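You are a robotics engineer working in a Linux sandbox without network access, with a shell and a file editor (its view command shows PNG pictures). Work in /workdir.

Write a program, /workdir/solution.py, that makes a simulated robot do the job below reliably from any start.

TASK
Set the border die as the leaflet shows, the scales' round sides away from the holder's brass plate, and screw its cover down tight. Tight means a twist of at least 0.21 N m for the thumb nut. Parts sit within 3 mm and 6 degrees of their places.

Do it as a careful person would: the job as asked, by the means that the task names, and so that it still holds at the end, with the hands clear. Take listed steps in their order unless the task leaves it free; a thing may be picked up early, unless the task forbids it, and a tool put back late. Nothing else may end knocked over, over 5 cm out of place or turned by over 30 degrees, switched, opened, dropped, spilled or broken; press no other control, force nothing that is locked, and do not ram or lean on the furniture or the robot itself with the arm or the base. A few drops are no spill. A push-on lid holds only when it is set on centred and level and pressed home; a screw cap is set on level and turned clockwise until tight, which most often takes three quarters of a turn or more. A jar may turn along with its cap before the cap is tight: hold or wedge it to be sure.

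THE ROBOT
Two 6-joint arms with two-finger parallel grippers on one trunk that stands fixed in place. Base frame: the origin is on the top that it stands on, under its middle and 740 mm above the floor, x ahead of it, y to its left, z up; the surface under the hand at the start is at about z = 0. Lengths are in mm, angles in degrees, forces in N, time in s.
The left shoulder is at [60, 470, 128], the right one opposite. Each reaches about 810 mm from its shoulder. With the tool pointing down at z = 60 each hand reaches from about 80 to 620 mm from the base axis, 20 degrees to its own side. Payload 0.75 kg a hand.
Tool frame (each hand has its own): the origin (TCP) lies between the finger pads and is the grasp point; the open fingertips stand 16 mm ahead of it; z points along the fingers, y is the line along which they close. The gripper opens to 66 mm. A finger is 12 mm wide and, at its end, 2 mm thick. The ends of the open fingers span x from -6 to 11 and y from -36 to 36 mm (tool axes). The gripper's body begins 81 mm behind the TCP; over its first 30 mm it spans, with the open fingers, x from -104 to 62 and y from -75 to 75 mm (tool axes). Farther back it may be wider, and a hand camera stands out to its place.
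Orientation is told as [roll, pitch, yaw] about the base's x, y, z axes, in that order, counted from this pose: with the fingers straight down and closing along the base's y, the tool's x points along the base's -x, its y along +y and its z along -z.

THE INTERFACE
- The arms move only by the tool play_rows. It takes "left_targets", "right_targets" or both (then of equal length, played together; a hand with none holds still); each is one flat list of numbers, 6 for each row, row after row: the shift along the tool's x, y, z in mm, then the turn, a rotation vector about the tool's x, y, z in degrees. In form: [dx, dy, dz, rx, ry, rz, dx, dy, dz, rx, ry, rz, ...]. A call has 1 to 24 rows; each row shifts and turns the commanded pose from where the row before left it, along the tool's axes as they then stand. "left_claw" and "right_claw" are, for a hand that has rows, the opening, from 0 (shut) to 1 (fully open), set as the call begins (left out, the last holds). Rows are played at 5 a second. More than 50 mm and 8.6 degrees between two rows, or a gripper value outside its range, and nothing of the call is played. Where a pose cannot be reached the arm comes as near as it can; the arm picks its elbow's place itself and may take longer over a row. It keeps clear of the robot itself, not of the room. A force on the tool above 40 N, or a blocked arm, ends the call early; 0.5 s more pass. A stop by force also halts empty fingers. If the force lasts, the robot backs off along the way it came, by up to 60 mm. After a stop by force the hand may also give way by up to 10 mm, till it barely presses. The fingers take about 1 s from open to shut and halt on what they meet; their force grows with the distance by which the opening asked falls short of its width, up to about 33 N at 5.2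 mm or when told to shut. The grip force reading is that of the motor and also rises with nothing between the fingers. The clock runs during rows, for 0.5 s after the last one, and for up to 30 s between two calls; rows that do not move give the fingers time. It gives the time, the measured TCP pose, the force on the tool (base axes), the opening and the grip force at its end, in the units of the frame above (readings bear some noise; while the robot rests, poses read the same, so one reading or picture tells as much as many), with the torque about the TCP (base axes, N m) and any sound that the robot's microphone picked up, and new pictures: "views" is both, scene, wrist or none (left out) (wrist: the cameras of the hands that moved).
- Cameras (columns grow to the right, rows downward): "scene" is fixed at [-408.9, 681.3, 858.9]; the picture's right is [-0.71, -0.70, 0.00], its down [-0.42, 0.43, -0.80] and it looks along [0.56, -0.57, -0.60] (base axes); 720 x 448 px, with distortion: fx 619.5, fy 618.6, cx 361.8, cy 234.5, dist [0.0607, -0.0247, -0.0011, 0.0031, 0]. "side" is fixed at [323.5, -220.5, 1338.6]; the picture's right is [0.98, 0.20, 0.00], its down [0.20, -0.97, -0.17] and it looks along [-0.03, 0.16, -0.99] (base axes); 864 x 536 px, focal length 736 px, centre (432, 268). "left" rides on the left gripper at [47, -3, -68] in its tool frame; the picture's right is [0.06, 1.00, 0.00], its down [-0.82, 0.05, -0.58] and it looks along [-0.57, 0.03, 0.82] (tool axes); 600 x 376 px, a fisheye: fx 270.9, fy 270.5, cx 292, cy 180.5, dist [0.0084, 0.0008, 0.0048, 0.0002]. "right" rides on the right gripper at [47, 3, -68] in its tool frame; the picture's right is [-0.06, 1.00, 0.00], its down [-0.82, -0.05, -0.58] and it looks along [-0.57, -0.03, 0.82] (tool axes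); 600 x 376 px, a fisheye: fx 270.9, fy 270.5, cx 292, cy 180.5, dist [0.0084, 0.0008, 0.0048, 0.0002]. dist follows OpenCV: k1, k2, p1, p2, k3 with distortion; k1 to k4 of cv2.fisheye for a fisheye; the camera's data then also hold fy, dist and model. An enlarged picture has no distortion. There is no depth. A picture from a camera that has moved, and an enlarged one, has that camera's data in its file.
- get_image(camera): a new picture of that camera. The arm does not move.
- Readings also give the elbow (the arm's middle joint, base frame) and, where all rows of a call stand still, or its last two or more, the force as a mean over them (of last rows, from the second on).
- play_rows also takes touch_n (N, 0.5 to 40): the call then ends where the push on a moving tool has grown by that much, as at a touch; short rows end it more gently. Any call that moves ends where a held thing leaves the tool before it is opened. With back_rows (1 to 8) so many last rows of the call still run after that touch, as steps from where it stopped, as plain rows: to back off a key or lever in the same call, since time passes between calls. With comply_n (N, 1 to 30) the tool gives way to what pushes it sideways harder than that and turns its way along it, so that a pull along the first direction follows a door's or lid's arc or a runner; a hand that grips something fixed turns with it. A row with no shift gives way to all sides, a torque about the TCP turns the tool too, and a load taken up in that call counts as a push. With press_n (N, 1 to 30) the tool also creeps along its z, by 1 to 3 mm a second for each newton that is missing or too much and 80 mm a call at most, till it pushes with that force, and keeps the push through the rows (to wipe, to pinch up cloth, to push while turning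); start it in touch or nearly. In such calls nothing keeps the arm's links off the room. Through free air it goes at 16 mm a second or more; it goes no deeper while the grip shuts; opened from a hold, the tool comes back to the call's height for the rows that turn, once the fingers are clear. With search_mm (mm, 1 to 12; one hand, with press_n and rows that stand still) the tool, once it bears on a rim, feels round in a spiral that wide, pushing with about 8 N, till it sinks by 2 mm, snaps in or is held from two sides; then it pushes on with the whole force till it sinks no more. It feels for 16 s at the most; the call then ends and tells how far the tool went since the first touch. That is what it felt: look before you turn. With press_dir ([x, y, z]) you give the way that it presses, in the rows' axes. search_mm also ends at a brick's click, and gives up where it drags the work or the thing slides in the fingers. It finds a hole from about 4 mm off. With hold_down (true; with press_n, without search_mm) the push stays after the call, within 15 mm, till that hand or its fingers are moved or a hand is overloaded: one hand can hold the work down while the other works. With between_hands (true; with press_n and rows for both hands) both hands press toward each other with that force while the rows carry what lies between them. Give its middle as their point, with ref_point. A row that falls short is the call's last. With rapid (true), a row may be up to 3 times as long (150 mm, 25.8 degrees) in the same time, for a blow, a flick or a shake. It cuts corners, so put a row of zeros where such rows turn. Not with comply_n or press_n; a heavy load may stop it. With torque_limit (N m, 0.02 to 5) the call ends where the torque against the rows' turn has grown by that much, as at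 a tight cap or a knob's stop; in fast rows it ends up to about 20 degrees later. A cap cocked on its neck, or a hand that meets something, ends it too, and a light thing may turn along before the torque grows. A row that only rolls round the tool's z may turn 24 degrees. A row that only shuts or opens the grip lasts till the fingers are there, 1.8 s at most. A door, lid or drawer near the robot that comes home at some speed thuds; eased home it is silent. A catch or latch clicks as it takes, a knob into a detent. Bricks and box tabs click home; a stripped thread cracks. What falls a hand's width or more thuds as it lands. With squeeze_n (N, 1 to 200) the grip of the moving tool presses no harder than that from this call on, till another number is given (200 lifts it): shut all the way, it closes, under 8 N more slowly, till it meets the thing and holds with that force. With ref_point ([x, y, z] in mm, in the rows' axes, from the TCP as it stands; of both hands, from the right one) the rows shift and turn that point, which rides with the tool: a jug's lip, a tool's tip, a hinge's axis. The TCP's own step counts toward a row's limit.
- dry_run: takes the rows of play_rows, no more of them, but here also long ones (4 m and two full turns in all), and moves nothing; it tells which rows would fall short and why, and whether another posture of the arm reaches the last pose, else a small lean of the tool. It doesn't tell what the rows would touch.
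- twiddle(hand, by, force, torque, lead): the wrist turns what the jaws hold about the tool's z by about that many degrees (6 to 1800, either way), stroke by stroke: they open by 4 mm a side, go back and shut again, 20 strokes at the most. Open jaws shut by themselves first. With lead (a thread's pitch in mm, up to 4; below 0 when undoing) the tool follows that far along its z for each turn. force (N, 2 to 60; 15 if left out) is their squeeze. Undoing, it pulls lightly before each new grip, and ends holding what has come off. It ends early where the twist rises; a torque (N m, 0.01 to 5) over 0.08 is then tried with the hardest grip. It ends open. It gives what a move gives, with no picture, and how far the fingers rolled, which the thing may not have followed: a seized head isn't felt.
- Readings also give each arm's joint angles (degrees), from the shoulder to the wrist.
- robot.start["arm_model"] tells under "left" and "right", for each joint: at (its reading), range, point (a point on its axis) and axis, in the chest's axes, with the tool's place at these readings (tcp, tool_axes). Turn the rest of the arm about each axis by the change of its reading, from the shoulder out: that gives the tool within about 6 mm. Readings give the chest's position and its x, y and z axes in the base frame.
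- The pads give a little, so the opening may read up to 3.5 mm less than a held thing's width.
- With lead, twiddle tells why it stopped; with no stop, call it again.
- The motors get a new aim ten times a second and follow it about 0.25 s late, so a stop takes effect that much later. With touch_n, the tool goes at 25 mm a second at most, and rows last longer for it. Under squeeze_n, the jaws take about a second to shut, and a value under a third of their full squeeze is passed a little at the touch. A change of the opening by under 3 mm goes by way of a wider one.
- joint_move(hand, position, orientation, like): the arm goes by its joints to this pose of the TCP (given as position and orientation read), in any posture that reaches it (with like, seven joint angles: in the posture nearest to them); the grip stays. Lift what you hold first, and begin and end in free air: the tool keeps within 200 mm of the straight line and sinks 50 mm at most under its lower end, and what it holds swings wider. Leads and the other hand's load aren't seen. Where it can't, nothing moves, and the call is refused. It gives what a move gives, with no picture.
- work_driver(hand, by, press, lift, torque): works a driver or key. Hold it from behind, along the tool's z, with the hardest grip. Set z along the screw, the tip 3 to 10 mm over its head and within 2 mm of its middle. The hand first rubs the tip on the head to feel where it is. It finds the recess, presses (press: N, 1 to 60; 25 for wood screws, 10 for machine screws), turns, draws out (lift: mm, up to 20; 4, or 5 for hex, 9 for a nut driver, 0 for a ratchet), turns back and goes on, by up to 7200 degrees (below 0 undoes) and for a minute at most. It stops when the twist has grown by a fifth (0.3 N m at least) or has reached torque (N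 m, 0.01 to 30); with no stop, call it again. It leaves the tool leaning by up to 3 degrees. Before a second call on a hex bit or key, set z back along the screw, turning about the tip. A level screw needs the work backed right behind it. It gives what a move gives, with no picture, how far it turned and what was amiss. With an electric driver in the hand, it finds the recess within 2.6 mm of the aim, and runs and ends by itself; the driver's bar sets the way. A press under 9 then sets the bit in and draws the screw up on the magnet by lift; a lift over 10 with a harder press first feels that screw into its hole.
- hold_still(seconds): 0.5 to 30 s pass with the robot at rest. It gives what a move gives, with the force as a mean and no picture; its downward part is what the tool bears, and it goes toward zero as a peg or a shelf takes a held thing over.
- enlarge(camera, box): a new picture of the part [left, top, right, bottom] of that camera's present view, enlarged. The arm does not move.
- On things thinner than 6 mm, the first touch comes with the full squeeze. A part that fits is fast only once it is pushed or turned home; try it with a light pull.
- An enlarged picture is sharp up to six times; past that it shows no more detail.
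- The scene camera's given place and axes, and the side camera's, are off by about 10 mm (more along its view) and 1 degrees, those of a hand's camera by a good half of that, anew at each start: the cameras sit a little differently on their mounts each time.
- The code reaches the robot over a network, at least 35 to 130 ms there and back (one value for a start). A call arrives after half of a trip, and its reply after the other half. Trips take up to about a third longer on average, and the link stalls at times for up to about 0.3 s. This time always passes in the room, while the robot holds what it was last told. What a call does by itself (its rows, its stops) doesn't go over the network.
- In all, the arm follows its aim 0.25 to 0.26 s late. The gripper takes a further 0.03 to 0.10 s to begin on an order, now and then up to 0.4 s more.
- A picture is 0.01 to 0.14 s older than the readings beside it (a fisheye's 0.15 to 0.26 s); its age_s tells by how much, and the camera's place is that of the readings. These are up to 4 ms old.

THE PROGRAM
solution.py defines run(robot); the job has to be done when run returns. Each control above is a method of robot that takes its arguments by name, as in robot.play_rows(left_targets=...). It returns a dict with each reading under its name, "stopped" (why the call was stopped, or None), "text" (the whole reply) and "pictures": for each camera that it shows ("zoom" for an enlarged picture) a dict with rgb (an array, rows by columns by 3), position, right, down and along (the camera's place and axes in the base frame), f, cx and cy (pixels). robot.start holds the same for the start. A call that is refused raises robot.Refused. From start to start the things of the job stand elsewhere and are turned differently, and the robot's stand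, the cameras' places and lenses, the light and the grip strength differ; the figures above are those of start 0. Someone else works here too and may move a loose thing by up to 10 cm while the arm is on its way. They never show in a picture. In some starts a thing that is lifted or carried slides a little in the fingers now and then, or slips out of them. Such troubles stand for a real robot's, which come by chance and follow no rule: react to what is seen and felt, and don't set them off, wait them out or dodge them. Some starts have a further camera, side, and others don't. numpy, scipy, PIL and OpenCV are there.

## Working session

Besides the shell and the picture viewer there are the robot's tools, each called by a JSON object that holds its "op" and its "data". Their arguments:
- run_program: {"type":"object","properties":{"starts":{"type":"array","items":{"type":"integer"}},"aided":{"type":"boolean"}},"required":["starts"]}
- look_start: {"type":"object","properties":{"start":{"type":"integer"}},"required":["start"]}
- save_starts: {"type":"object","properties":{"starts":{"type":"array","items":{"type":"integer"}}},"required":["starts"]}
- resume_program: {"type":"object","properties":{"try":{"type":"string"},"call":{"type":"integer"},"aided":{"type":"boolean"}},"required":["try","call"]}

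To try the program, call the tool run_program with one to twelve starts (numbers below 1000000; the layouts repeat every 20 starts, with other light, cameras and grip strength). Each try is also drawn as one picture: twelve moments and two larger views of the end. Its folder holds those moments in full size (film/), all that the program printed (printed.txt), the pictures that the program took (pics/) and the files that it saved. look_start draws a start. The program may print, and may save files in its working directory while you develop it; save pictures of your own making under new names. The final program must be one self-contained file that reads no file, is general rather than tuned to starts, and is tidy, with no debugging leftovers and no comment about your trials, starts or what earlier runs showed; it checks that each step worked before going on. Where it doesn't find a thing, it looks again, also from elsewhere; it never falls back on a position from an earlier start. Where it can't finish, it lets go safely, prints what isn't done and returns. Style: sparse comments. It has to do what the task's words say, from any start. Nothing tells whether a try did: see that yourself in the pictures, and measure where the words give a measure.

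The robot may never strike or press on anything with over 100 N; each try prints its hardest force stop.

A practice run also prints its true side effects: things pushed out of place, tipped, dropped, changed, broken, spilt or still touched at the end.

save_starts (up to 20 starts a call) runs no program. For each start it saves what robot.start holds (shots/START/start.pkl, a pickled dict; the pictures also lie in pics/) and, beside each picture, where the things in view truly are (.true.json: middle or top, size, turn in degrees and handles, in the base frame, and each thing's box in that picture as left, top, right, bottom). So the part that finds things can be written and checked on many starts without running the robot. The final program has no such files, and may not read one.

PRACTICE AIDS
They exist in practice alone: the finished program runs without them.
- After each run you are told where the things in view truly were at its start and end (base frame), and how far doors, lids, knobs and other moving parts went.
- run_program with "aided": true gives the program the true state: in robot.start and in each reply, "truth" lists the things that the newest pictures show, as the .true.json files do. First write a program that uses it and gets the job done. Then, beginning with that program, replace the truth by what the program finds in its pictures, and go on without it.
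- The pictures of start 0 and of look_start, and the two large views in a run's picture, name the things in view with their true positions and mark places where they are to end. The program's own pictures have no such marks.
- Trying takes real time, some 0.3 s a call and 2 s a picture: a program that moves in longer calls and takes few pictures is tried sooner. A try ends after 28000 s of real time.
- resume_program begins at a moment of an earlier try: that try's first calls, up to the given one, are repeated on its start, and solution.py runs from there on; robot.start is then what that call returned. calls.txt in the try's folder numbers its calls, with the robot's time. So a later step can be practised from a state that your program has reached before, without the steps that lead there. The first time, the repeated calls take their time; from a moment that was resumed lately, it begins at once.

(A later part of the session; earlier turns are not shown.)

```bash
cd /workdir && cat src/p4.py
```

```text
# ---------------------------------------------------------------- the scene

def rests(tilts, headings, rolls):
    return [rot(h * DEG * EZ) @ rot(t * DEG * EX) @ rot(r * DEG * EZ) for t in tilts for h in headings for r in rolls]


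DIE_RESTS = (rests([0], range(0, 90, 10), [0]), rests([90], range(0, 360, 10), [0]),
             rests([35, 58, 73, 107], range(0, 360, 15), [0, 30, 60]))
NUT_RESTS = rests([70, 90], range(0, 360, 15), [0]) + rests([180], [0], [0])
COUNTS = {"tray": 1, "cover": 1, "red": 2, "blue": 2, "green": 1, "yellow": 1, "tumbler": 8, "nut": 2}
LEAST = dict.fromkeys(HUES, 0.7) | {"tray": 0.55, "cover": 0.6, "tumbler": 0.55, "nut": 0.59}  # of a fit's quality
BYSTANDERS = ("tray", "tumbler")
BOARD_COLOUR = np.array([1.0, 0.94, 0.68])


class Part:
    """A thing that was found. `place` is its pose in the holder's frame once it has been set."""

    def __init__(self, kind, where, quality):
        self.kind, self.shape, self.quality, self.place = kind, SHAPES[kind], quality, None
        R = where[:3, :3]
        if tilt(where) < (3 if kind == "cover" else 8) * DEG:
            R = rot(heading(where) * EZ * (kind != "nut"))
        elif kind == "nut" and tilt(where) > 172 * DEG:
            R = DOWN
        elif kind == "nut":
            across = unit(np.cross(EZ, R[:, 2]))
            R = np.c_[across, np.cross(R[:, 2], across), R[:, 2]]
        self.pose = pose(apply(where, self.shape.middle) - R @ self.shape.middle, R)

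    @property
    def middle(self):
        return apply(self.pose, self.shape.middle)


def level(T):
    return pose(T[:3, 3], rot(heading(T) * EZ))


def reaches(scale):
    return np.maximum(np.array([2, 1.5, 1, 0.7, 0.5, 0.3]) * scale, 1)


def looks_like(view, kind, T):
    """Brass for the cover and a tumbler's rim, bare steel for a nut."""
    if kind == "tray":
        return True
    if kind == "nut":
        red, _, blue = view.colour(apply(T, corners(circle(8, 0, 12), 17, 24)))
        return 0.55 < blue / red < 1.2
    bars = np.linspace(rect(-14, 14, -100, 100)[:2], rect(-14, 14, -100, 100)[:1:-1], 15).reshape(-1, 2)
    red, _, blue = view.colour(apply(T, corners(bars, COVER_TOP) if kind == "cover" else corners(circle(23), 58)))
    return blue / red < 0.56


class Scene:
    def __init__(self):
        self.holder, self.board, self.leaflet, self.parts = None, None, [], []
        self.ghosts, self.shunned = [], []  # sightings that proved false, and tool poses from which a pick failed
        self.fixed = [solid(square(4000), -100, 0), solid(circle(60, 0, 8), 0, 900)]

    @contextmanager
    def trying(self, tool):
        """A pose of the tool is shunned from now on if what is tried with it fails."""
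        self.shunned.append(tool)
        yield
        self.shunned.pop()

    def move_holder(self, T):
        self.holder = T
        for part in self.parts:
            if part.place is not None:
                part.pose = T @ part.place

    def assembly(self):
        return joined([(HOLDER, np.eye(4))] + [(p.shape, p.place) for p in self.parts if p.place is not None])

    def occluders(self, view, point, kind):
        """The things near a point, as they lie in a camera's frame, but for a part of this kind right there."""
        if kind == "holder":
            things = [(p.shape, p.pose) for p in self.parts if p.place is None]
        else:
            things = [(p.shape, p.pose) for p in self.parts if p.kind != kind or norm(p.middle - point) > 45]
            things.append((HOLDER, self.holder))
        return [(shape, inv(view.pose) @ T) for shape, T in things
                if norm(apply(T, shape.middle) - point) < shape.radius + (170 if kind in ("holder", "cover") else 70)]

    def obstacles(self, without=None):
        things = [(p.shape, p.pose) for p in self.parts if p is not without]
        things += [] if self.holder is None else [(HOLDER, self.holder)]
        return self.fixed + self.leaflet + [moved(planes, T) for shape, T in things for planes in shape.solids]

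    def floor(self, point):
        return BOARD_TOP if self.outside_board(point) < 0 else 0.0

    def outside_board(self, point):
        return (self.board[:-2, :2] @ point[:2] - self.board[:-2, 3]).max()

    def supports(self, point, margin=25):
        """The heights on which a part may rest near a point."""
        outside, local = self.outside_board(point), abs(apply(inv(self.holder), point))
        heights = [0.0] * int(outside > -margin) + [BOARD_TOP] * int(outside < margin)
        return np.array(heights + [BOARD_TOP + POCKET_FLOOR, BOARD_TOP + RIM] * int(local[0] < 35 and local[1] < 125))

    def unlikeliness(self, kind, T):
        """A penalty for a die or nut that seems to float, or to lie askew with nothing to lean on."""
        if kind in ("cover", *BYSTANDERS):
            return 0.0
        points = apply(T, SHAPES[kind].table[:, :3])
        bottom = points[points[:, 2] < points[:, 2].min() + 1.5].mean(0)
        afloat = 0.05 * (abs(self.supports(bottom, 6) - bottom[2]).min() > 7.5)
        if abs(tilt(T) / DEG - np.array([0, 70, 90, 180] if kind == "nut" else [0, 90])).min() < 7:
            return afloat
        points = points[points[:, 2] > bottom[2] + 5] + (self.floor(bottom) - bottom[2]) * EZ
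        propped = clearance(self.fixed + self.leaflet + [moved(HOLDER.solids[0], self.holder)], points) < 3
        return afloat + (0.03 if propped else 0.15)

    def inside_holder(self, point):
        return (abs(apply(inv(self.holder), point)) < [33, 125, RIM + 3]).all()

    def plausible(self, view, point):
        """Whether a loose part can be seen there, and not just one that is drawn on the leaflet."""
        seen = apply(inv(view.pose), point)
        return (40 < point[0] < 600 and abs(point[1]) < 650 and seen[2] > 40 and norm(seen) < 420
                and not hidden(self.leaflet, view.pose[:3, 3], point + np.outer([-25, 0, 25], EY), -8).any())

    def track_holder(self, view, span, prior):
        """The holder's pose in the camera's frame and the fit's weights, if it is near its known place."""
        shape, others = self.assembly(), self.occluders(view, self.holder[:3, 3], "holder")
        expected = inv(view.pose) @ self.holder
        T, quality, weights = view.fit(shape, view.slide(shape, expected, span, others)[1], prior, others=others,
                                       expected=expected)
        log("  track", quality)
        return (T, weights) if quality > 0.55 else None

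    def search_holder(self, view):
        fits, shape = [], self.assembly()
        for guess in view.sweep(shape, BOARD_TOP, rests([0], range(0, 180, 3), [0]), 0.6):
            for flip in (0, np.pi):
                T, quality, weights = view.fit(shape, guess @ turn(flip * EZ), spread(20, 5), (8, 6, 6, 4, 3, 2, 1.5, 1, 1))
                plate, plain = (view.colour(apply(T, corners(rect(x - 1, x + 1, -25, 25), RIM))) for x in (-22, 22))
                turned = self.holder is not None and (view.pose @ T)[:3, 0] @ self.holder[:3, 0] < 0.7
                if not turned and (self.holder is not None or plate[0] / plate[2] > 1.15 * plain[0] / plain[2]):
                    fits.append((quality, T, weights))
        quality, T, weights = max(fits, key=lambda f: f[0], default=(0, None, None))
        log("  search holder", quality)
        return (T, weights) if quality > 0.55 else None

    def misfit(self, view, part):
        """How far a part is seen to be off its place; None if it is not seen there or just above."""
        expected, others = inv(view.pose) @ part.pose, self.occluders(view, part.middle, part.kind)
        fits = []
        for height in (0, 3.5, 7, 13):
            start = expected @ shift(z=height)
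            T, quality, _ = view.fit(part.shape, view.slide(part.shape, start, 4, others)[1], spread([0.7, 0.7, 3], 1.5),
                                     others=others, expected=start)
            fits.append((quality - height / 150, T))
        quality, T = max(fits, key=lambda f: f[0])
        if part.kind in HUES:
            T = view.spin(part.kind, T, others)
            quality = np.sqrt(max(quality, 0) * view.paint(part.kind, T, others))
        log("SITS", part.kind, quality, untwist(inv(expected) @ T) / [1, 1, 1, DEG, DEG, DEG], view.in_sight(part.shape, T, others))
        return untwist(inv(expected) @ T) if quality > 0.5 else None

    def sits(self, view, part):
        error = self.misfit(view, part)
        return error is not None and norm(error[:3]) < 2.8 and norm(error[3:]) < 5 * DEG

    def map_out(self, views):
        """Finds the board and the leaflet's foot in a mosaic of the views."""
        X = np.stack(np.meshgrid(np.arange(60, 620, 2.0), np.arange(-520, 520, 2.0), 5, indexing="ij"), -1)[:, :, 0]
        votes = np.zeros((3, *X.shape[:2]))
        for view in views:
            u = view.project(X)
            h, s, v = cv2.split(cv2.remap(view.hsv, u.astype(np.float32), None, cv2.INTER_NEAREST))
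            weight = view.shows(u.reshape(-1, 2)).reshape(h.shape) / norm(X - view.pose[:3, 3], axis=2) ** 6
            board = (abs(h - 52) < 13) & (s > 0.2) & (s < 0.52)
            paper = (s < 0.17) & (v > 0.8 * np.median(v[board & (weight > 0)] if board.any() else v))
            votes += weight * np.array([board, paper, ~board & ~paper])
        board, paper = (cv2.morphologyEx((votes[k] > 0.5 * votes.sum(0)).astype(np.uint8), cv2.MORPH_OPEN,
                                         np.ones(size)) for k, size in ((0, (11, 11)), (1, (2, 5))))
        outlines = cv2.findContours(board, cv2.RETR_EXTERNAL, cv2.CHAIN_APPROX_SIMPLE)[0]
        if not outlines:
            raise Trouble("the work board was not found")
        box = cv2.boxPoints(cv2.minAreaRect(max(outlines, key=cv2.contourArea)))[::-1, ::-1] * 2 + X[0, 0, :2]
        self.board = solid(box, -50, BOARD_TOP)
        self.board[:4, 3] += 4
        ahead = max(self.board[:4, :3], key=lambda normal: normal[0])
        frame = pose([*box.mean(0), 0], np.c_[ahead, np.cross(EZ, ahead), EZ])
        self.fixed += [self.board, *(moved(planes, frame) for planes in BATTENS)]
        paper[X[..., 0] < box[:, 0].max() - 20] = 0
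        columns = np.flatnonzero(paper.any(0))
        foot = X[paper.argmax(0)[columns], columns, :2]
        log("board", box.ravel())
        if len(foot) > 60:
            lines = [(slope, x) for slope in np.arange(-0.25, 0.25, 0.01) for x in np.arange(400, 600, 2)]
            slope, x = max(lines, key=lambda line: (abs(foot @ [1, -line[0]] - line[1]) < 3).sum())
            foot = foot[abs(foot @ [1, -slope] - x) < 4]
            foot = max(np.split(foot, np.flatnonzero(np.diff(foot[:, 1]) > 60) + 1), key=len)
            (slope, x), ends = np.polyfit(foot[:, 1], foot[:, 0], 1), np.percentile(foot[:, 1], [1, 99]) + [-12, 12]
            stand = np.array([[-0.892, 0, 0.452, 3], [1, 0, 0, 250], [0, 1, 0, ends[1]], [0, -1, 0, -ends[0]],
                              [0, 0, 1, 275]])
            self.leaflet = [moved(stand, pose([x, 0, 5], rot(-slope * EZ)))]
            log("leaflet", x, slope / DEG, ends)

    def find_dies(self, view, kind, near):
        shape, centre = SHAPES[kind], HEAD.mean(0)
        for outline in view.patches(kind):
            moments = cv2.moments(outline)
            u = np.array([moments["m10"], moments["m01"]]) / moments["m00"]
            point, eye = view.on_plane(u, 28), view.pose[:3, 3]
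            if near is not None and (ray := view.ray(u))[2] > -0.8:
                point = eye + ray * ((near - eye) @ ray)
            scale = view.f / apply(inv(view.pose), point)[2]
            heads = np.array([apply(p.pose, centre) for p in self.parts if p.place is not None and p.kind == kind])
            if not (110 < moments["m00"] / scale ** 2 < 1300 and self.plausible(view, point)
                    and (near is None or norm(point - near) < 70)
                    and (norm(view.project(heads.reshape(-1, 3)) - u, axis=1) > 10 * scale).all()):
                continue
            fits, others = [], self.occluders(view, point, kind)
            for group, bonus, count in zip(DIE_RESTS, (0.05, 0.03, 0.03), (8, 16, 40)):
                guesses = [view.resting(shape, R, z, centre, u) for R in group for z in self.supports(point)]
                guesses.sort(key=lambda T: -view.overlap(apply(T, HEAD), outline))
                slid = [view.slide(shape, T, int(2.5 * scale) + 1, others) for T in guesses[:count]]
                slid.sort(key=lambda s: -s[0] * view.paint(kind, s[1], others))
                for _, T in slid[:3]:
                    T, quality, _ = view.fit(shape, view.spin(kind, T), spread(3, [3, 3, 6]), reaches(scale), others)
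                    T = view.spin(kind, T, others)
                    agreement = view.paint(kind, T, others) * min(1, view.overlap(apply(T, HEAD), outline) + 0.2)
                    quality = np.sqrt(quality * agreement * min(1, 1.5 * view.in_sight(shape, T, others)))
                    fits.append((quality + bonus - self.unlikeliness(kind, view.pose @ T), T))
                if max(f[0] for f in fits) > 0.9:
                    break
            quality, T = max(fits, key=lambda f: f[0])
            yield Part(kind, view.pose @ T, quality)

    def rate(self, view, kind, T, quality, others):
        """A part that is told by its outline, with the fit's quality weighed against all else that is known."""
        point = apply(T, SHAPES[kind].middle)
        quality *= looks_like(view, kind, T) and not self.inside_holder(apply(view.pose, point))
        quality *= min(1, (6 if kind == "tray" else 1.4) * view.in_sight(SHAPES[kind], T, others))
        if kind == "nut":
            quality -= 1.5 * max(0, view.clutter(point) - 0.38)
            quality += (min(view.knurl(T), 0.4) - 0.3) * 0.7 * (30 < tilt(view.pose @ T) / DEG < 150)
            quality -= 0.5 * max(0, 0.65 - view.standout(T)) * (tilt(view.pose @ T) > 30 * DEG)
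        return Part(kind, view.pose @ T, quality - self.unlikeliness(kind, view.pose @ T))

    def find_plain(self, view, kind, near):
        """Things that are told by their outlines and stand upright."""
        shape = SHAPES[kind]
        if kind == "cover":
            guesses = view.sweep(shape, BOARD_TOP + 8, rests([0], range(0, 180, 3), [0]), 0.6)
            guesses.append(inv(view.pose) @ self.holder @ shift(z=COVER_SEAT + 5))
        elif kind == "tray":
            guesses = view.sweep(shape, 0, [np.eye(3)], 0.5, least=0.04)
        elif kind == "tumbler":
            guesses = view.sweep(shape, 0, [np.eye(3)], 0.7, 3, 3, 10)
        else:
            guesses = view.sweep(shape, 6, [np.eye(3)], 1.0, 4, 2, 8, near)
        for guess in guesses:
            point = apply(view.pose @ guess, shape.middle)
            if not self.plausible(view, point) or near is not None and norm(point - near) > 70:
                continue
            R, scale = (view.pose @ guess)[:3, :3], view.f / apply(guess, shape.middle)[2]
            starts = [view.resting(shape, R, z, shape.middle, view.project(point)) for z in self.supports(point)[:3]]
            fits, others = [], self.occluders(view, point, kind)
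            for T in starts + [guess] * (kind == "cover"):
                T, quality, _ = view.fit(shape, view.slide(shape, T, int(3 * scale), others)[1], spread(3, [3, 3, 6]),
                                         reaches(scale), others)
                fits.append(self.rate(view, kind, T, quality, others))
            yield max(fits, key=lambda p: p.quality)

    def find_fallen_nuts(self, view, near):
        shape, points = SHAPES["nut"], [] if near is None else [near]
        for guess in view.sweep(shape, 6, NUT_RESTS, 1.0, 4, 1, 30, near):
            point = apply(view.pose @ guess, shape.middle)
            if (self.plausible(view, point) and (near is None or norm(point - near) < 70)
                    and all(norm(point - other) > 14 for other in points) and looks_like(view, "nut", guess)
                    and view.clutter(apply(guess, shape.middle)) < 0.5 and view.standout(guess) > 0.25):
                points.append(point)
        for point in points:
            u, scale = view.project(point), view.f / apply(inv(view.pose), point)[2]
            fits, others = [], self.occluders(view, point, "nut")
            slid = [view.slide(shape, view.resting(shape, R, z, shape.middle, u), int(14 * scale), others)
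                    for R in NUT_RESTS for z in self.supports(point)[:3]]
            for _, T in sorted(slid, key=lambda s: -s[0] - 0.3 * view.knurl(s[1]) - 0.3 * view.standout(s[1]))[:10]:
                T, quality, _ = view.fit(shape, T, spread(3, [3, 3, 6]), reaches(scale), others)
                fits.append(self.rate(view, "nut", T, quality, others))
            yield max(fits, key=lambda p: p.quality)

    def find(self, view, kind, near=None, thorough=True):
        found = list(self.find_dies(view, kind, near) if kind in HUES else self.find_plain(view, kind, near))
        if kind == "nut" and thorough and (near is None or all(p.quality < 0.75 for p in found)):
            found += self.find_fallen_nuts(view, near)
        return found

    def track(self, view, part):
        """The part, fitted near the pose that it is thought to have."""
        kind, shape, T = part.kind, part.shape, inv(view.pose) @ part.pose
        others, scale = self.occluders(view, part.middle, kind), view.f / apply(T, shape.middle)[2]
        fits = []
        for span in (3, 10):
            fit, quality, _ = view.fit(shape, view.slide(shape, T, int(span * scale), others)[1], spread(3, [3, 3, 6]),
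                                       reaches(scale), others)
            if kind in HUES:
                turned = view.spin(kind, fit, others)
                fit = turned if view.paint(kind, turned, others) > view.paint(kind, fit, others) + 0.1 else fit
                quality = np.sqrt(quality * view.paint(kind, fit, others))
                fits.append(Part(kind, view.pose @ fit, quality + 0.03 - self.unlikeliness(kind, view.pose @ fit)))
            else:
                fits.append(self.rate(view, kind, fit, quality, others))
        return max(fits, key=lambda p: p.quality)

    def confirm(self, part, views):
        """A part's quality over all the views that should show it."""
        scores = []
        for view in views:
            T, others = inv(view.pose) @ part.pose, self.occluders(view, part.middle, part.kind)
            if self.plausible(view, part.middle) and view.in_sight(part.shape, T, others) > 0.7:
                scale = view.f / apply(T, part.shape.middle)[2]
                _, T = view.slide(part.shape, T, int(6 * scale), others)
                scores.append(view.fit(part.shape, T, spread(3, 3), reaches(scale)[2:], others)[1])
        return (np.mean(scores + [0.8 * part.quality]) + part.quality) / 2

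    def add_best(self, views, kind, least, thorough=False):
        """Adds the best sightings of a kind of part, up to the number that there are."""
        if self.lacking(kind) == 0:
            return
        for view in views:
            if (kind, thorough) not in view.found:
                view.found[kind, thorough] = self.find(view, kind, None, thorough)
        found = [Part(kind, p.pose, p.quality if kind in HUES else self.confirm(p, views))
                 for view in views for p in view.found[kind, thorough] if p.quality > 0.5]
        for part in sorted(found, key=lambda p: -p.quality):
            taken = [p.middle for p in self.parts if p.kind != "cover" or kind == "cover"]
            taken += [point for k, point in self.ghosts if k == kind]
            if self.lacking(kind) and part.quality > least and all(
                    norm(point - part.middle) > (20 if kind in HUES else 26) for point in taken):
                self.parts.append(part)
                log("found", kind, part.quality, part.middle, tilt(part.pose) / DEG, heading(part.pose) / DEG)

    def lacking(self, kind):
        return COUNTS[kind] - sum(p.kind == kind for p in self.parts)

    def take_stock(self, views):
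        """Replaces the loose parts with what the views show; returns the kinds of which one is missing."""
        self.parts = [p for p in self.parts if p.place is not None]
        for kind in COUNTS:
            self.add_best(views, kind, 0.7 if kind == "nut" else LEAST[kind])
        self.add_best(views, "nut", LEAST["nut"], thorough=True)
        return [kind for kind in COUNTS if kind not in BYSTANDERS and self.lacking(kind)]
```

```bash
cd /workdir && cat src/p5.py; sed -n 1,250p src/p6.py
```

```text
# ---------------------------------------------------------------- planning

STANDOFF = 52  # how far back along the fingers a grip is looked at and left
PADS = shift(2, 0, 11)  # where the fingers bear on a part
STANDING, UPENDED = rests([0], range(0, 360, 30), [0]), rests([180], range(0, 360, 90), [0])
LYING = rests([90], range(0, 360, 45), range(0, 360, 90))

# Where a part can be held: the height on it, its width there, and how far the fingertips reach past.
HOLDS = {"head": (35, 15.7, 8), "foot": (12, 19.8, 4), "die's ends": (23, 46, 4), "edges": (4.5, 37.8, 8.5),
         "knurl": (19.5, 29.5, 4.5), "stem": (6, 17.4, 4), "nut's ends": (13, 26, 2.5)}


class Grip:
    """A pose of the tool in a part's frame, leaning about the line on which the fingers close."""

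    def __init__(self, by, spin, lean, shallow=False):
        height, self.width, depth = HOLDS[by]
        lengthwise = by in ("die's ends", "nut's ends")
        depth = 2.5 if shallow else min(depth, 4) if abs(lean) > 15 else depth
        centred = by == "knurl" and lean == 0  # a nut is twirled about the tool's own axis
        R = rot(spin * DEG * (EX if lengthwise else EZ)) @ DOWN @ rot(lean * DEG * EY)
        self.pose = pose([0, 0, height], R) @ shift(x=0 if centred else -3, z=depth - 16)
        self.lean = 90 if lengthwise else abs(lean)
        self.final = centred if by == "knurl" else self.lean <= 15
        self.cost = 1.5 * shallow + 0.5 * (lean != 0) + 6 * (by == "foot") + 9 * lengthwise


LEANS = (0, *range(15, 181, 15), *range(-15, -180, -15))
DIE_GRIPS = [Grip(by, spin, lean) for by in ("head", "foot") for spin in range(0, 360, 90) for lean in LEANS
             if by == "head" or abs(lean) >= 75]
DIE_GRIPS += [Grip("die's ends", spin, lean) for spin in (90, 270) for lean in LEANS]
NUT_GRIPS = [Grip("knurl", spin, lean) for spin in range(0, 360, 30) for lean in (LEANS if spin % 90 == 0 else [0])]
NUT_GRIPS += [Grip("stem", spin, lean) for spin in range(0, 360, 90) for lean in LEANS if abs(lean) >= 120]
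NUT_GRIPS += [Grip("nut's ends", spin, lean) for spin in (90, 270) for lean in LEANS]
COVER_GRIPS = [Grip("edges", spin, lean, shallow) for spin in (90, 270) for lean in (0, 15, -15) for shallow in (0, 1)]
GRIPS = dict.fromkeys(HUES, DIE_GRIPS) | {"nut": NUT_GRIPS, "cover": COVER_GRIPS}


def clamped(part, held):
    """A hold made square to the fingers, and the weights of a prior that leaves it free to slide and pivot."""
    across = held[1, :3]
    across = across * ([1, 1, 0] if part.kind == "nut" and abs(across[2]) < 0.7 else abs(across) == abs(across).max())
    held = PADS @ turn(np.cross(held[:3, :3] @ unit(across), EY)) @ inv(PADS) @ held
    held[1, 3] -= apply(held, part.shape.middle)[1]
    R, p = held[:3, :3], (inv(PADS) @ held)[:3, 3]
    A = np.block([[R, np.cross(p, R.T).T], [np.zeros((3, 3)), R]])
    return held, A.T @ spread([4, 0.8, 4], [0.8, 1 if part.kind == "nut" else 4, 0.8]) @ A


class Move:
    def __init__(self, cost, arm=None, grip=None, target=None, final=False):
        self.cost, self.arm, self.grip, self.target, self.final = cost, arm, grip, target, final


class Planner:
    """Chooses how a part is gripped, and where it is set down if no grip takes it straight to a goal."""

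    def __init__(self, scene, arms, part, goals):
        self.scene, self.arms, self.part, self.goals = scene, arms, part, goals
        self.solids, self.grips = scene.obstacles(without=part), GRIPS[part.kind]
        self.margins = 0.5 + 0.05 * (16 - hand_points(0)[:, 2]).clip(0, 160)
        self.efforts, self.finishes = {}, {}

    def effort(self, arm, tool, width):
        """How awkward a pose of the hand is, opened for a part of some width, with the ways to and from it."""
        key = arm.name, width, np.round(tool[:3] * [20, 20, 20, 1]).astype(int).tobytes()
        if key not in self.efforts:
            self.efforts[key], lean, postures = np.inf, np.arccos(np.clip(-tool[2, 2], -1, 1)) / DEG, []
            for T in (shift(z=42) @ tool, tool, tool @ shift(z=-STANDOFF)):
                postures.append(arm.ik(T) if lean < 76 else None)
                if postures[-1] is None:
                    return np.inf
            points = hand_points(width + 11)
            gap = min(clearance(self.solids, apply(tool @ shift(z=-back), points), self.margins) + 0.05 * back
                      for back in (0, 14, 30))
            if gap > -2.5:
                _, _, elbow, _, wrist, _ = np.min(postures, axis=0) / DEG
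                stretch = max(0, 40 - elbow) / 12 + max(0, 25 - wrist) / 4
                roll = max(0, abs(postures[1][5]) / DEG - 150) / 20
                steep = (lean / 25) ** 2 + 0.6 * max(0, lean - 50)
                failed = sum(norm(untwist(inv(tool) @ T) * [1, 1, 1, 60, 60, 60]) < 25 for T in self.scene.shunned)
                self.efforts[key] = steep + max(0, 4 - gap) ** 2 / 3 + stretch + roll + 5 * failed
        return self.efforts[key]

    def finish(self, arm, grip):
        """The cheapest move to a goal with this grip."""
        if (arm, grip) not in self.finishes:
            moves, holder = [Move(np.inf)], self.scene.holder
            for goal in self.goals * grip.final:
                tool = goal @ grip.pose
                if self.part.kind == "nut":  # the camera, on the tool's x side, should see the holder
                    blind = 1 - unit(holder[:3, 3] - goal[:3, 3]) @ tool[:3, 0]
                elif abs(tool[:3, 1] @ holder[:3, 0]) > 0.9:
                    blind = 0.5 * (tool[:3, 0] @ holder[:3, 1] > 0)
                else:
                    continue
                moves.append(Move(self.effort(arm, tool, grip.width) + blind, arm, grip, goal, True))
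            self.finishes[arm, grip] = min(moves, key=lambda m: m.cost)
        return self.finishes[arm, grip]

    def onward(self, place):
        """What it will cost to go on from a place where the part is set down."""
        lean, costs = round(tilt(place) / DEG), [np.inf]
        for arm, grip in product(self.arms, self.grips):
            later = self.finish(arm, grip).cost if lean == 0 else lean / 5 if grip.lean == lean - 45 else np.inf
            if later < np.inf:
                costs.append(self.effort(arm, place @ grip.pose, grip.width) + grip.cost + later)
        return min(costs)

    def spots(self):
        """Free, flat places, the handiest first."""
        room = corners(np.r_[circle(34, 0, 16), circle(22, 0, 12), circle(9, 0, 5)], 6, 20)
        points = [np.array([x, y, self.scene.floor(np.array([x, y]))]) for x in range(130, 400, 15)
                  for y in range(-240, 241, 30) if abs(self.scene.outside_board(np.array([x, y]))) > 24]
        points.sort(key=lambda p: norm(p - self.goals[0][:3, 3]) + norm(p - self.part.middle) / 4 + abs(p[1]) / 2)
        return (p for p in points if clearance(self.solids, room + p) > 3)

    def relay(self, picks, turns):
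        best, since = Move(np.inf), 0
        for spot in self.spots() if picks else []:
            for R in turns:
                place = pose(spot - lowest(self.part.shape, R) * EZ * (R[2, 2] < 0.9), R)
                cost, arm, grip = min(((c + self.effort(a, place @ g.pose, g.width), a, g) for c, a, g in picks),
                                      key=lambda m: m[0])
                if cost + 5 < best.cost:
                    cost += 5 + self.onward(place) + 0.3 * since
                    best = Move(cost, arm, grip, place) if cost < best.cost else best
            since += best.cost < np.inf
            if since > 7:
                break
        return best

    def refuge(self, arm, held):
        """A pose on a free spot at which a part can be let go from its present hold."""
        now = (arm.pose @ held)[:3, :3]
        level_hand = (pose(R=rot(heading(arm.pose @ pose(R=DOWN)) * EZ) @ DOWN) @ held)[:3, :3]
        shape = self.part.shape
        for turns in (STANDING, LYING * (self.part.kind != "cover"), [now, level_hand]):
            for spot in self.spots():
                places = [pose(spot - R @ shape.middle * [1, 1, 0] - lowest(shape, R) * EZ, R) for R in turns]
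                ways = [(self.effort(arm, T @ inv(held), arm.width) + norm(T[:3, :3] - now), T) for T in places]
                for cost, T in sorted(ways, key=lambda w: w[0]):
                    if cost < 16 and clearance(self.solids, apply(shift(z=7) @ T, shape.table[:, :3])) > 5:
                        return T
        raise Trouble(f"there is no room to set the {self.part.kind} part down")

    def best(self):
        part = self.part
        bottom = min(apply(part.pose, part.shape.points), key=lambda p: p[2])
        start = shift(z=np.clip(self.scene.floor(bottom) - bottom[2], 0, 6)) @ part.pose
        picks = []
        for arm in self.arms:
            for grip in self.grips:
                cost = self.effort(arm, start @ grip.pose, grip.width) + grip.cost
                if cost < np.inf:
                    way = untwist(inv(arm.pose) @ start @ grip.pose @ shift(z=-STANDOFF))
                    picks.append((cost + 1.2 * (norm(way[:3]) > 30 or norm(way[3:]) > 14 * DEG), arm, grip))
        picks.sort(key=lambda p: p[0])
        if not picks or not any(self.finish(a, g).cost < np.inf for a in self.arms for g in self.grips):
            raise Trouble(f"no way was found to grip or set the {part.kind} part")
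        cost, arm, grip = min(((c + self.finish(a, g).cost, a, g) for c, a, g in picks), key=lambda m: m[0])
        moves = [Move(cost, arm, grip, self.finish(arm, grip).target, True)]
        if cost > 9 and part.kind != "cover":
            moves.append(self.relay([p for p in picks if p[2].lean <= 75][:8], STANDING))
            if min(m.cost for m in moves) > 25 and tilt(part.pose) > 0.3:
                varied = {(a, g.lean): (c, a, g) for c, a, g in reversed(picks)}.values()
                varied = sorted(varied, key=lambda p: p[0])[:8]
                moves.append(self.relay(varied, LYING + UPENDED * (part.kind == "nut")))
        move = min(moves, key=lambda m: m.cost)
        if move.cost == np.inf:
            raise Trouble(f"no way was found to bring the {part.kind} part to its place")
        return move


# ---------------------------------------------------------------- the job

def grid(*axes):
    return np.stack(np.meshgrid(*axes), -1).reshape(-1, len(axes))


# Starts for the fit of a part in the fingers, round after round: along x, along z, degrees about y.
NUDGES = grid([0], [0, 5], [0]), grid([0], [0, 5], [-25, -15, -7, 7, 15, 25]), grid([0], [0], [-8, 0, 8])
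COVER_NUDGES = grid([-6, -3, 0, 3, 6], [-1, 2.5, 6], [-5, 0, 5]), grid([-3, 0, 3], [-1.5, 0, 1.5], [-1.5, 0, 1.5])
STROKE = 165 * DEG  # the wrist rolls this far to either side
TWIRL = NUT_TOP + 6  # the tool's height over the cover at which the fingertips pass above the dies
TIGHT = 0.21  # N m


class Job:
    def __init__(self, robot):
        self.robot, self.scene, self.sightings = robot, Scene(), []
        self.arms = [Arm(robot, "left"), Arm(robot, "right")]
        self.out = list(self.arms)  # the arms that are not parked
        self.arm, self.part, self.held = self.arms[0], None, None  # the working arm, its load and its hold on it
        self.nuts = {}

    # ------------------------------------------------------------ getting about

    def travel(self, arm, goal, claw=None):
        for other in [a for a in self.out if a is not arm]:
            self.park(other)
        self.arm, self.out = arm, [arm]
        self.go(arm, goal, claw)

    def park(self, arm):
        self.go(arm, arm.ik(pose([290, 420 * arm.side, 270], DOWN)), claw=66)
        self.out = [a for a in self.out if a is not arm]

    def go(self, arm, goal, claw=None):
        """Takes the lowest way to a posture that keeps the hand and its load clear of all things."""
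        if goal is None:
            raise Trouble("a pose is out of reach")
        if not arm.synced:
            arm.sync()
        points, solids = hand_points(max(arm.width, claw or 0)), self.scene.obstacles(without=self.part)
        if self.part:
            points = np.r_[points, apply(self.held, self.part.shape.table[::3, :3])]

        def gap(q):
            return clearance(solids, apply(arm.fk(q), points))

        def shortfall(path):
            legs = list(zip([arm.q, *path], path))
            wanted = min(gap(arm.q), 20) - 2, 18, min(gap(goal), 20) - 2
            return max(min(wanted[0] + 60 * t * (k > 0) + 99 * (k > 1), wanted[1],
                           wanted[2] + 60 * (1 - t) * (k < len(legs) - 1) + 99 * (k < len(legs) - 2))
                       - gap(a + (b - a) * t) for k, (a, b) in enumerate(legs)
                       for t in np.linspace(0, 1, int(abs(b - a).max() / (4 * DEG)) + 3)[1:])

        ends = [(q, apply(arm.fk(q), points)[:, 2].min()) for q in (arm.q, goal)]
        heights = [0] * int(norm(arm.fk(goal)[:2, 3] - arm.pose[:2, 3]) < 30) + [76, 92, 110, 140, 180]
        paths = [[arm.raised(q, height - z) for q, z in ends] + [goal] for height in heights]
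        paths += [[p[0], arm.ik(pose([230, 250 * arm.side, 240], DOWN)), *p[1:]] for p in paths[-5::2]]
        path = next((p for p in paths if shortfall(p) <= 0), None) or min(paths, key=shortfall)
        log("  go", arm.name, [i for i, p in enumerate(paths) if p is path], shortfall(path), arm.fk(goal)[:3, 3])
        arm.follow(path, 25 if self.part else 35, claw=claw)

    def vantage(self, arm, point, distance, yaw=0.0, lean=(0, 0)):
        """Joint angles from which the camera sees a point just above the fingertips."""
        outward, solids = unit((point - arm.pivots[1]) * [1, 1, 0]), self.scene.obstacles()
        ways = [(extra, spin) for extra in (0, 8, 16, 24, 32) for spin in (0, 20, -20, 45, -45, 90, -90, 180)]
        for extra, spin in sorted(ways, key=lambda w: w[0] + abs(w[1]) / 2):
            R = rot(np.cross(outward, EZ) * extra * DEG) @ rot([*lean, 0]) @ rot((yaw + spin * DEG) * EZ) @ DOWN
            T = pose(point - R @ (arm.mount[:3, 3] + [-0.03 * distance, 0, distance]), R)
            q = arm.ik(T)
            if q is not None and clearance(solids, apply(T, hand_points(66))) > 15:
                return q
        return None

    def look_from(self, arm, q, box=WIDE):
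        self.travel(arm, q, claw=66)
        return arm.picture(box)

    # ------------------------------------------------------------ calibration

    def find_mount(self, arm):
        """Where the camera really sits, from its view of the open fingers."""
        view, fingers = arm.picture(WHOLE, masked=False), finger_shape(arm.width)
        given = inv(arm.given_mount)
        tries = sorted((view.slide(fingers, shift(z=z) @ given, 70) for z in range(-36, 37, 2)), key=lambda s: -s[0])
        fits = [view.fit(fingers, T, spread(8, 0.6), expected=given) for _, T in tries[:3]]
        T, quality, _ = max(fits, key=lambda f: f[1])
        log("mount", arm.name, quality, inv(T)[:3, 3])
        if quality > 0.8:
            arm.mount = arm.finger_mount = inv(T)
        return quality > 0.8

    def calibrate_arm(self, arm):
        scene, mounted, seen = self.scene, False, None
        for x, y in ((300, 70), (320, 0), (240, 140), (380, 180), (220, 0), (300, 260)):
            self.travel(arm, self.vantage(arm, np.array([x, y * arm.side, 30]), 250), claw=66)
            mounted = mounted or self.find_mount(arm)
            view = arm.picture(WIDE)
            seen = scene.search_holder(view) if mounted else None
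            if seen:
                break
        if not seen:
            raise Trouble("the holder was not found")
        board = view.colour(apply(seen[0], [[x, y, 0] for x in (-60, -45, 45, 60) for y in range(-110, 111, 20)]))
        arm.gains = BOARD_COLOUR / board / (BOARD_COLOUR / board).max()
        if scene.holder is None:
            scene.holder = level(view.pose @ seen[0])
        self.sight(view, seen)
        for y, distance, yaw, lean in ((20, 200, 25, (0, 0)), (30, 160, -50, (0, 14)), (40, 150, -10, (-16, -12)),
                                       (10, 190, 60, (10, -18)), (30, 150, 95, (0, 0))):
            point = apply(scene.holder, [0, y * arm.side, RIM])
            q = self.vantage(arm, point, distance, yaw * DEG, np.array(lean) * [arm.side, 1] * DEG)
            if q is not None:
                view = self.look_from(arm, q, WIDE if distance < 170 else MIDDLE)
                self.sight(view, scene.track_holder(view, 30, spread(10, 3)) or scene.search_holder(view))

    def sight(self, view, seen):
        if seen:
            self.sightings.append((view.arm, view.read, *seen))
            self.scene.holder = calibrate(self.arms, self.sightings, self.scene.holder)

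    # ------------------------------------------------------------ finding the parts

    def survey(self):
        """Looks the bench over until all loose parts are found, or no view is left."""
        scene, views = self.scene, []
        for spots, distance, yaw in ((((390, 70), (215, 70), (215, 240), (405, 240)), 270, 0),
                                     (((440, 130), (300, 30), (150, 30), (140, 200), (300, 330), (460, 350)), 230, 30),
                                     (((450, 40), (330, 160), (130, 120), (130, 340), (300, 450)), 230, -40)):
            for arm in sorted(self.arms, key=lambda a: a not in self.out):
                for x, y in spots:
                    point = np.array([x, y * arm.side + np.clip(scene.holder[1, 3], -70, 70), 20])
                    q = self.vantage(arm, point, distance, yaw * arm.side * DEG)
                    if q is not None:
                        views.append(self.look_from(arm, q))
                        keep("survey", vdump(views[-1]))
            self.locate_holder(min(views, key=lambda v: norm(v.project(scene.holder[:3, 3]) - [300, 200])), strict=False)
            if scene.board is None:
                scene.map_out(views)
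            missing = scene.take_stock(views)
            if not missing:
                return
            log("missing", missing)
        if scene.ghosts:
            scene.ghosts = []
            scene.take_stock(views)

    def locate_holder(self, view, strict=True):
        """The holder's pose as this view has it."""
        seen = self.scene.track_holder(view, 12, spread([10, 10, 1], [0.5, 0.5, 3])) or self.scene.search_holder(view)
        if seen:
            log("  holder", untwist(inv(self.scene.holder) @ view.pose @ seen[0]) / [1, 1, 1, DEG, DEG, DEG])
            self.scene.move_holder(level(view.pose @ seen[0]))
        elif strict:
            raise Trouble("the holder is not where it was")
        return self.scene.holder

    def look_at(self, arm, part):
        """Takes a close look at a loose part and corrects its pose; returns whether it was about as thought."""
        scene = self.scene
        view = arm.picture(WIDE if part.kind == "cover" else MIDDLE)
        found = [scene.track(view, part), *scene.find(view, part.kind, part.middle)]
        found = [p for p in found if p.quality > LEAST[part.kind] - 0.1 and not any(
            norm(p.middle - other.middle) < min(15, norm(p.middle - part.middle)) for other in scene.parts)]
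        if not found:
            scene.ghosts += [(part.kind, part.middle)] * int(part.quality < LEAST[part.kind] + 0.12)
            raise Trouble(f"the {part.kind} part is not where it was")
        best = max(found, key=lambda p: p.quality - norm(p.middle - part.middle) / 300)
        log("  look", part.kind, best.quality, best.middle - part.middle, tilt(best.pose) / DEG, heading(best.pose) / DEG)
        moved_by, part.pose = norm(best.middle - part.middle), best.pose
        return moved_by < 9

    # ------------------------------------------------------------ handling

    def in_hand(self, part, held, view=None):
        """The part's pose in the tool's frame, as the camera sees it now; None if it is not there."""
        arm, long, fits = self.arm, part.kind == "cover", []
        view = view or arm.picture(WIDE if long else NEAR)
        scale = view.f / apply(inv(arm.mount) @ held, part.shape.middle)[2]
        best = held
        for nudges in COVER_NUDGES if long else NUDGES:
            best, prior = clamped(part, best) if part is self.part else (best, spread(3, 3))
            for x, z, lean in nudges:
                start = inv(arm.mount) @ PADS @ shift(x, 0, z) @ turn(lean * DEG * EY) @ inv(PADS) @ best
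                T = start if long else view.slide(part.shape, start, int(4 * scale))[1]
                T, quality, _ = view.fit(part.shape, T, prior, np.r_[reaches(scale), 1], expected=start)
                if part.kind in HUES:
                    quality = np.sqrt(quality * view.paint(part.kind, T))
                    T = shift(*-0.015 * apply(T, part.shape.middle)) @ T  # shiny, rounded edges show a die too small
                change = untwist(inv(PADS) @ arm.mount @ T @ inv(held) @ PADS)
                fits.append((quality - abs(change[0]) / 100 - abs(change[4]) / (140 * DEG), arm.mount @ T))
            quality, best = max(fits, key=lambda f: f[0])
            if quality > 0.8 and not long:
                break
        log("  held", quality, len(fits), untwist(inv(PADS) @ best @ inv(held) @ PADS) / [1, 1, 1, DEG, DEG, DEG], apply(best, part.shape.middle))
        return best if quality > (0.45 if part.kind in HUES else 0.4) else None

    def check_hold(self, view=None):
        arm, part = self.arm, self.part
        held = self.in_hand(part, self.held, view) if self.gripping() else None
        if held is None:
            raise Trouble(f"the {part.kind} part does not sit in the fingers as it should")
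        self.held, part.pose = held, arm.pose @ held

    def gripping(self):
        return self.part and self.arm.width > 10

    def approach(self, part, goals):
        """Plans a move and brings the hand to its standoff, looking and planning anew until the two agree."""
        sure = False
        for _ in range(6):
            move = Planner(self.scene, self.arms, part, goals).best()
            log("plan", part.kind, move.arm.name, move.cost, move.grip.lean, move.final, move.target[:3, 3], tilt(move.target) / DEG)
            standoff = part.pose @ move.grip.pose @ shift(z=-STANDOFF)
            way = untwist(inv(move.arm.pose) @ standoff)
            if sure and norm(way[:3]) < 35 and norm(way[3:]) < 20 * DEG:
                return move
            with self.scene.trying(part.pose @ move.grip.pose):
                self.travel(move.arm, move.arm.ik(standoff), claw=move.grip.width + 24)
                sure = self.look_at(move.arm, part)
        raise Trouble(f"the {part.kind} part looks different from every side")

    def pick(self, part, grip):
        arm, tool = self.arm, part.pose @ grip.pose
        arm.glide([tool @ shift(z=-32)], 12, 0.5, claw=grip.width + 13)
        arm.settle(tool @ shift(z=-32), 2.0, 3.0)
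        arm.feel_to(tool, 8)
        for _ in range(2):
            arm.settle(tool, 0.7 if grip.final and part.kind == "nut" else 1.5, 1.5)
            held = self.in_hand(part, inv(arm.pose) @ part.pose)
            if held is None:
                break
            error = apply(arm.pose @ held, part.shape.middle) - part.middle
            part.pose = shift(*error) @ part.pose
            tool = part.pose @ grip.pose
            if norm(error) < 1.5:
                break
        arm.grip(0)
        log("  grip", arm.width, arm.reply[arm.name + "_gripper_force"])
        if not -4.5 < arm.width - grip.width < 3:
            raise Trouble(f"the {part.kind} part was not gripped squarely")
        self.part, self.held = part, inv(arm.pose) @ part.pose
        self.held[1, 3] -= apply(self.held, grip.pose[:3, 3])[1]
        arm.glide([shift(z=30) @ arm.pose], 10, 1.0)
        self.check_hold()

    def release(self, room=14):
```

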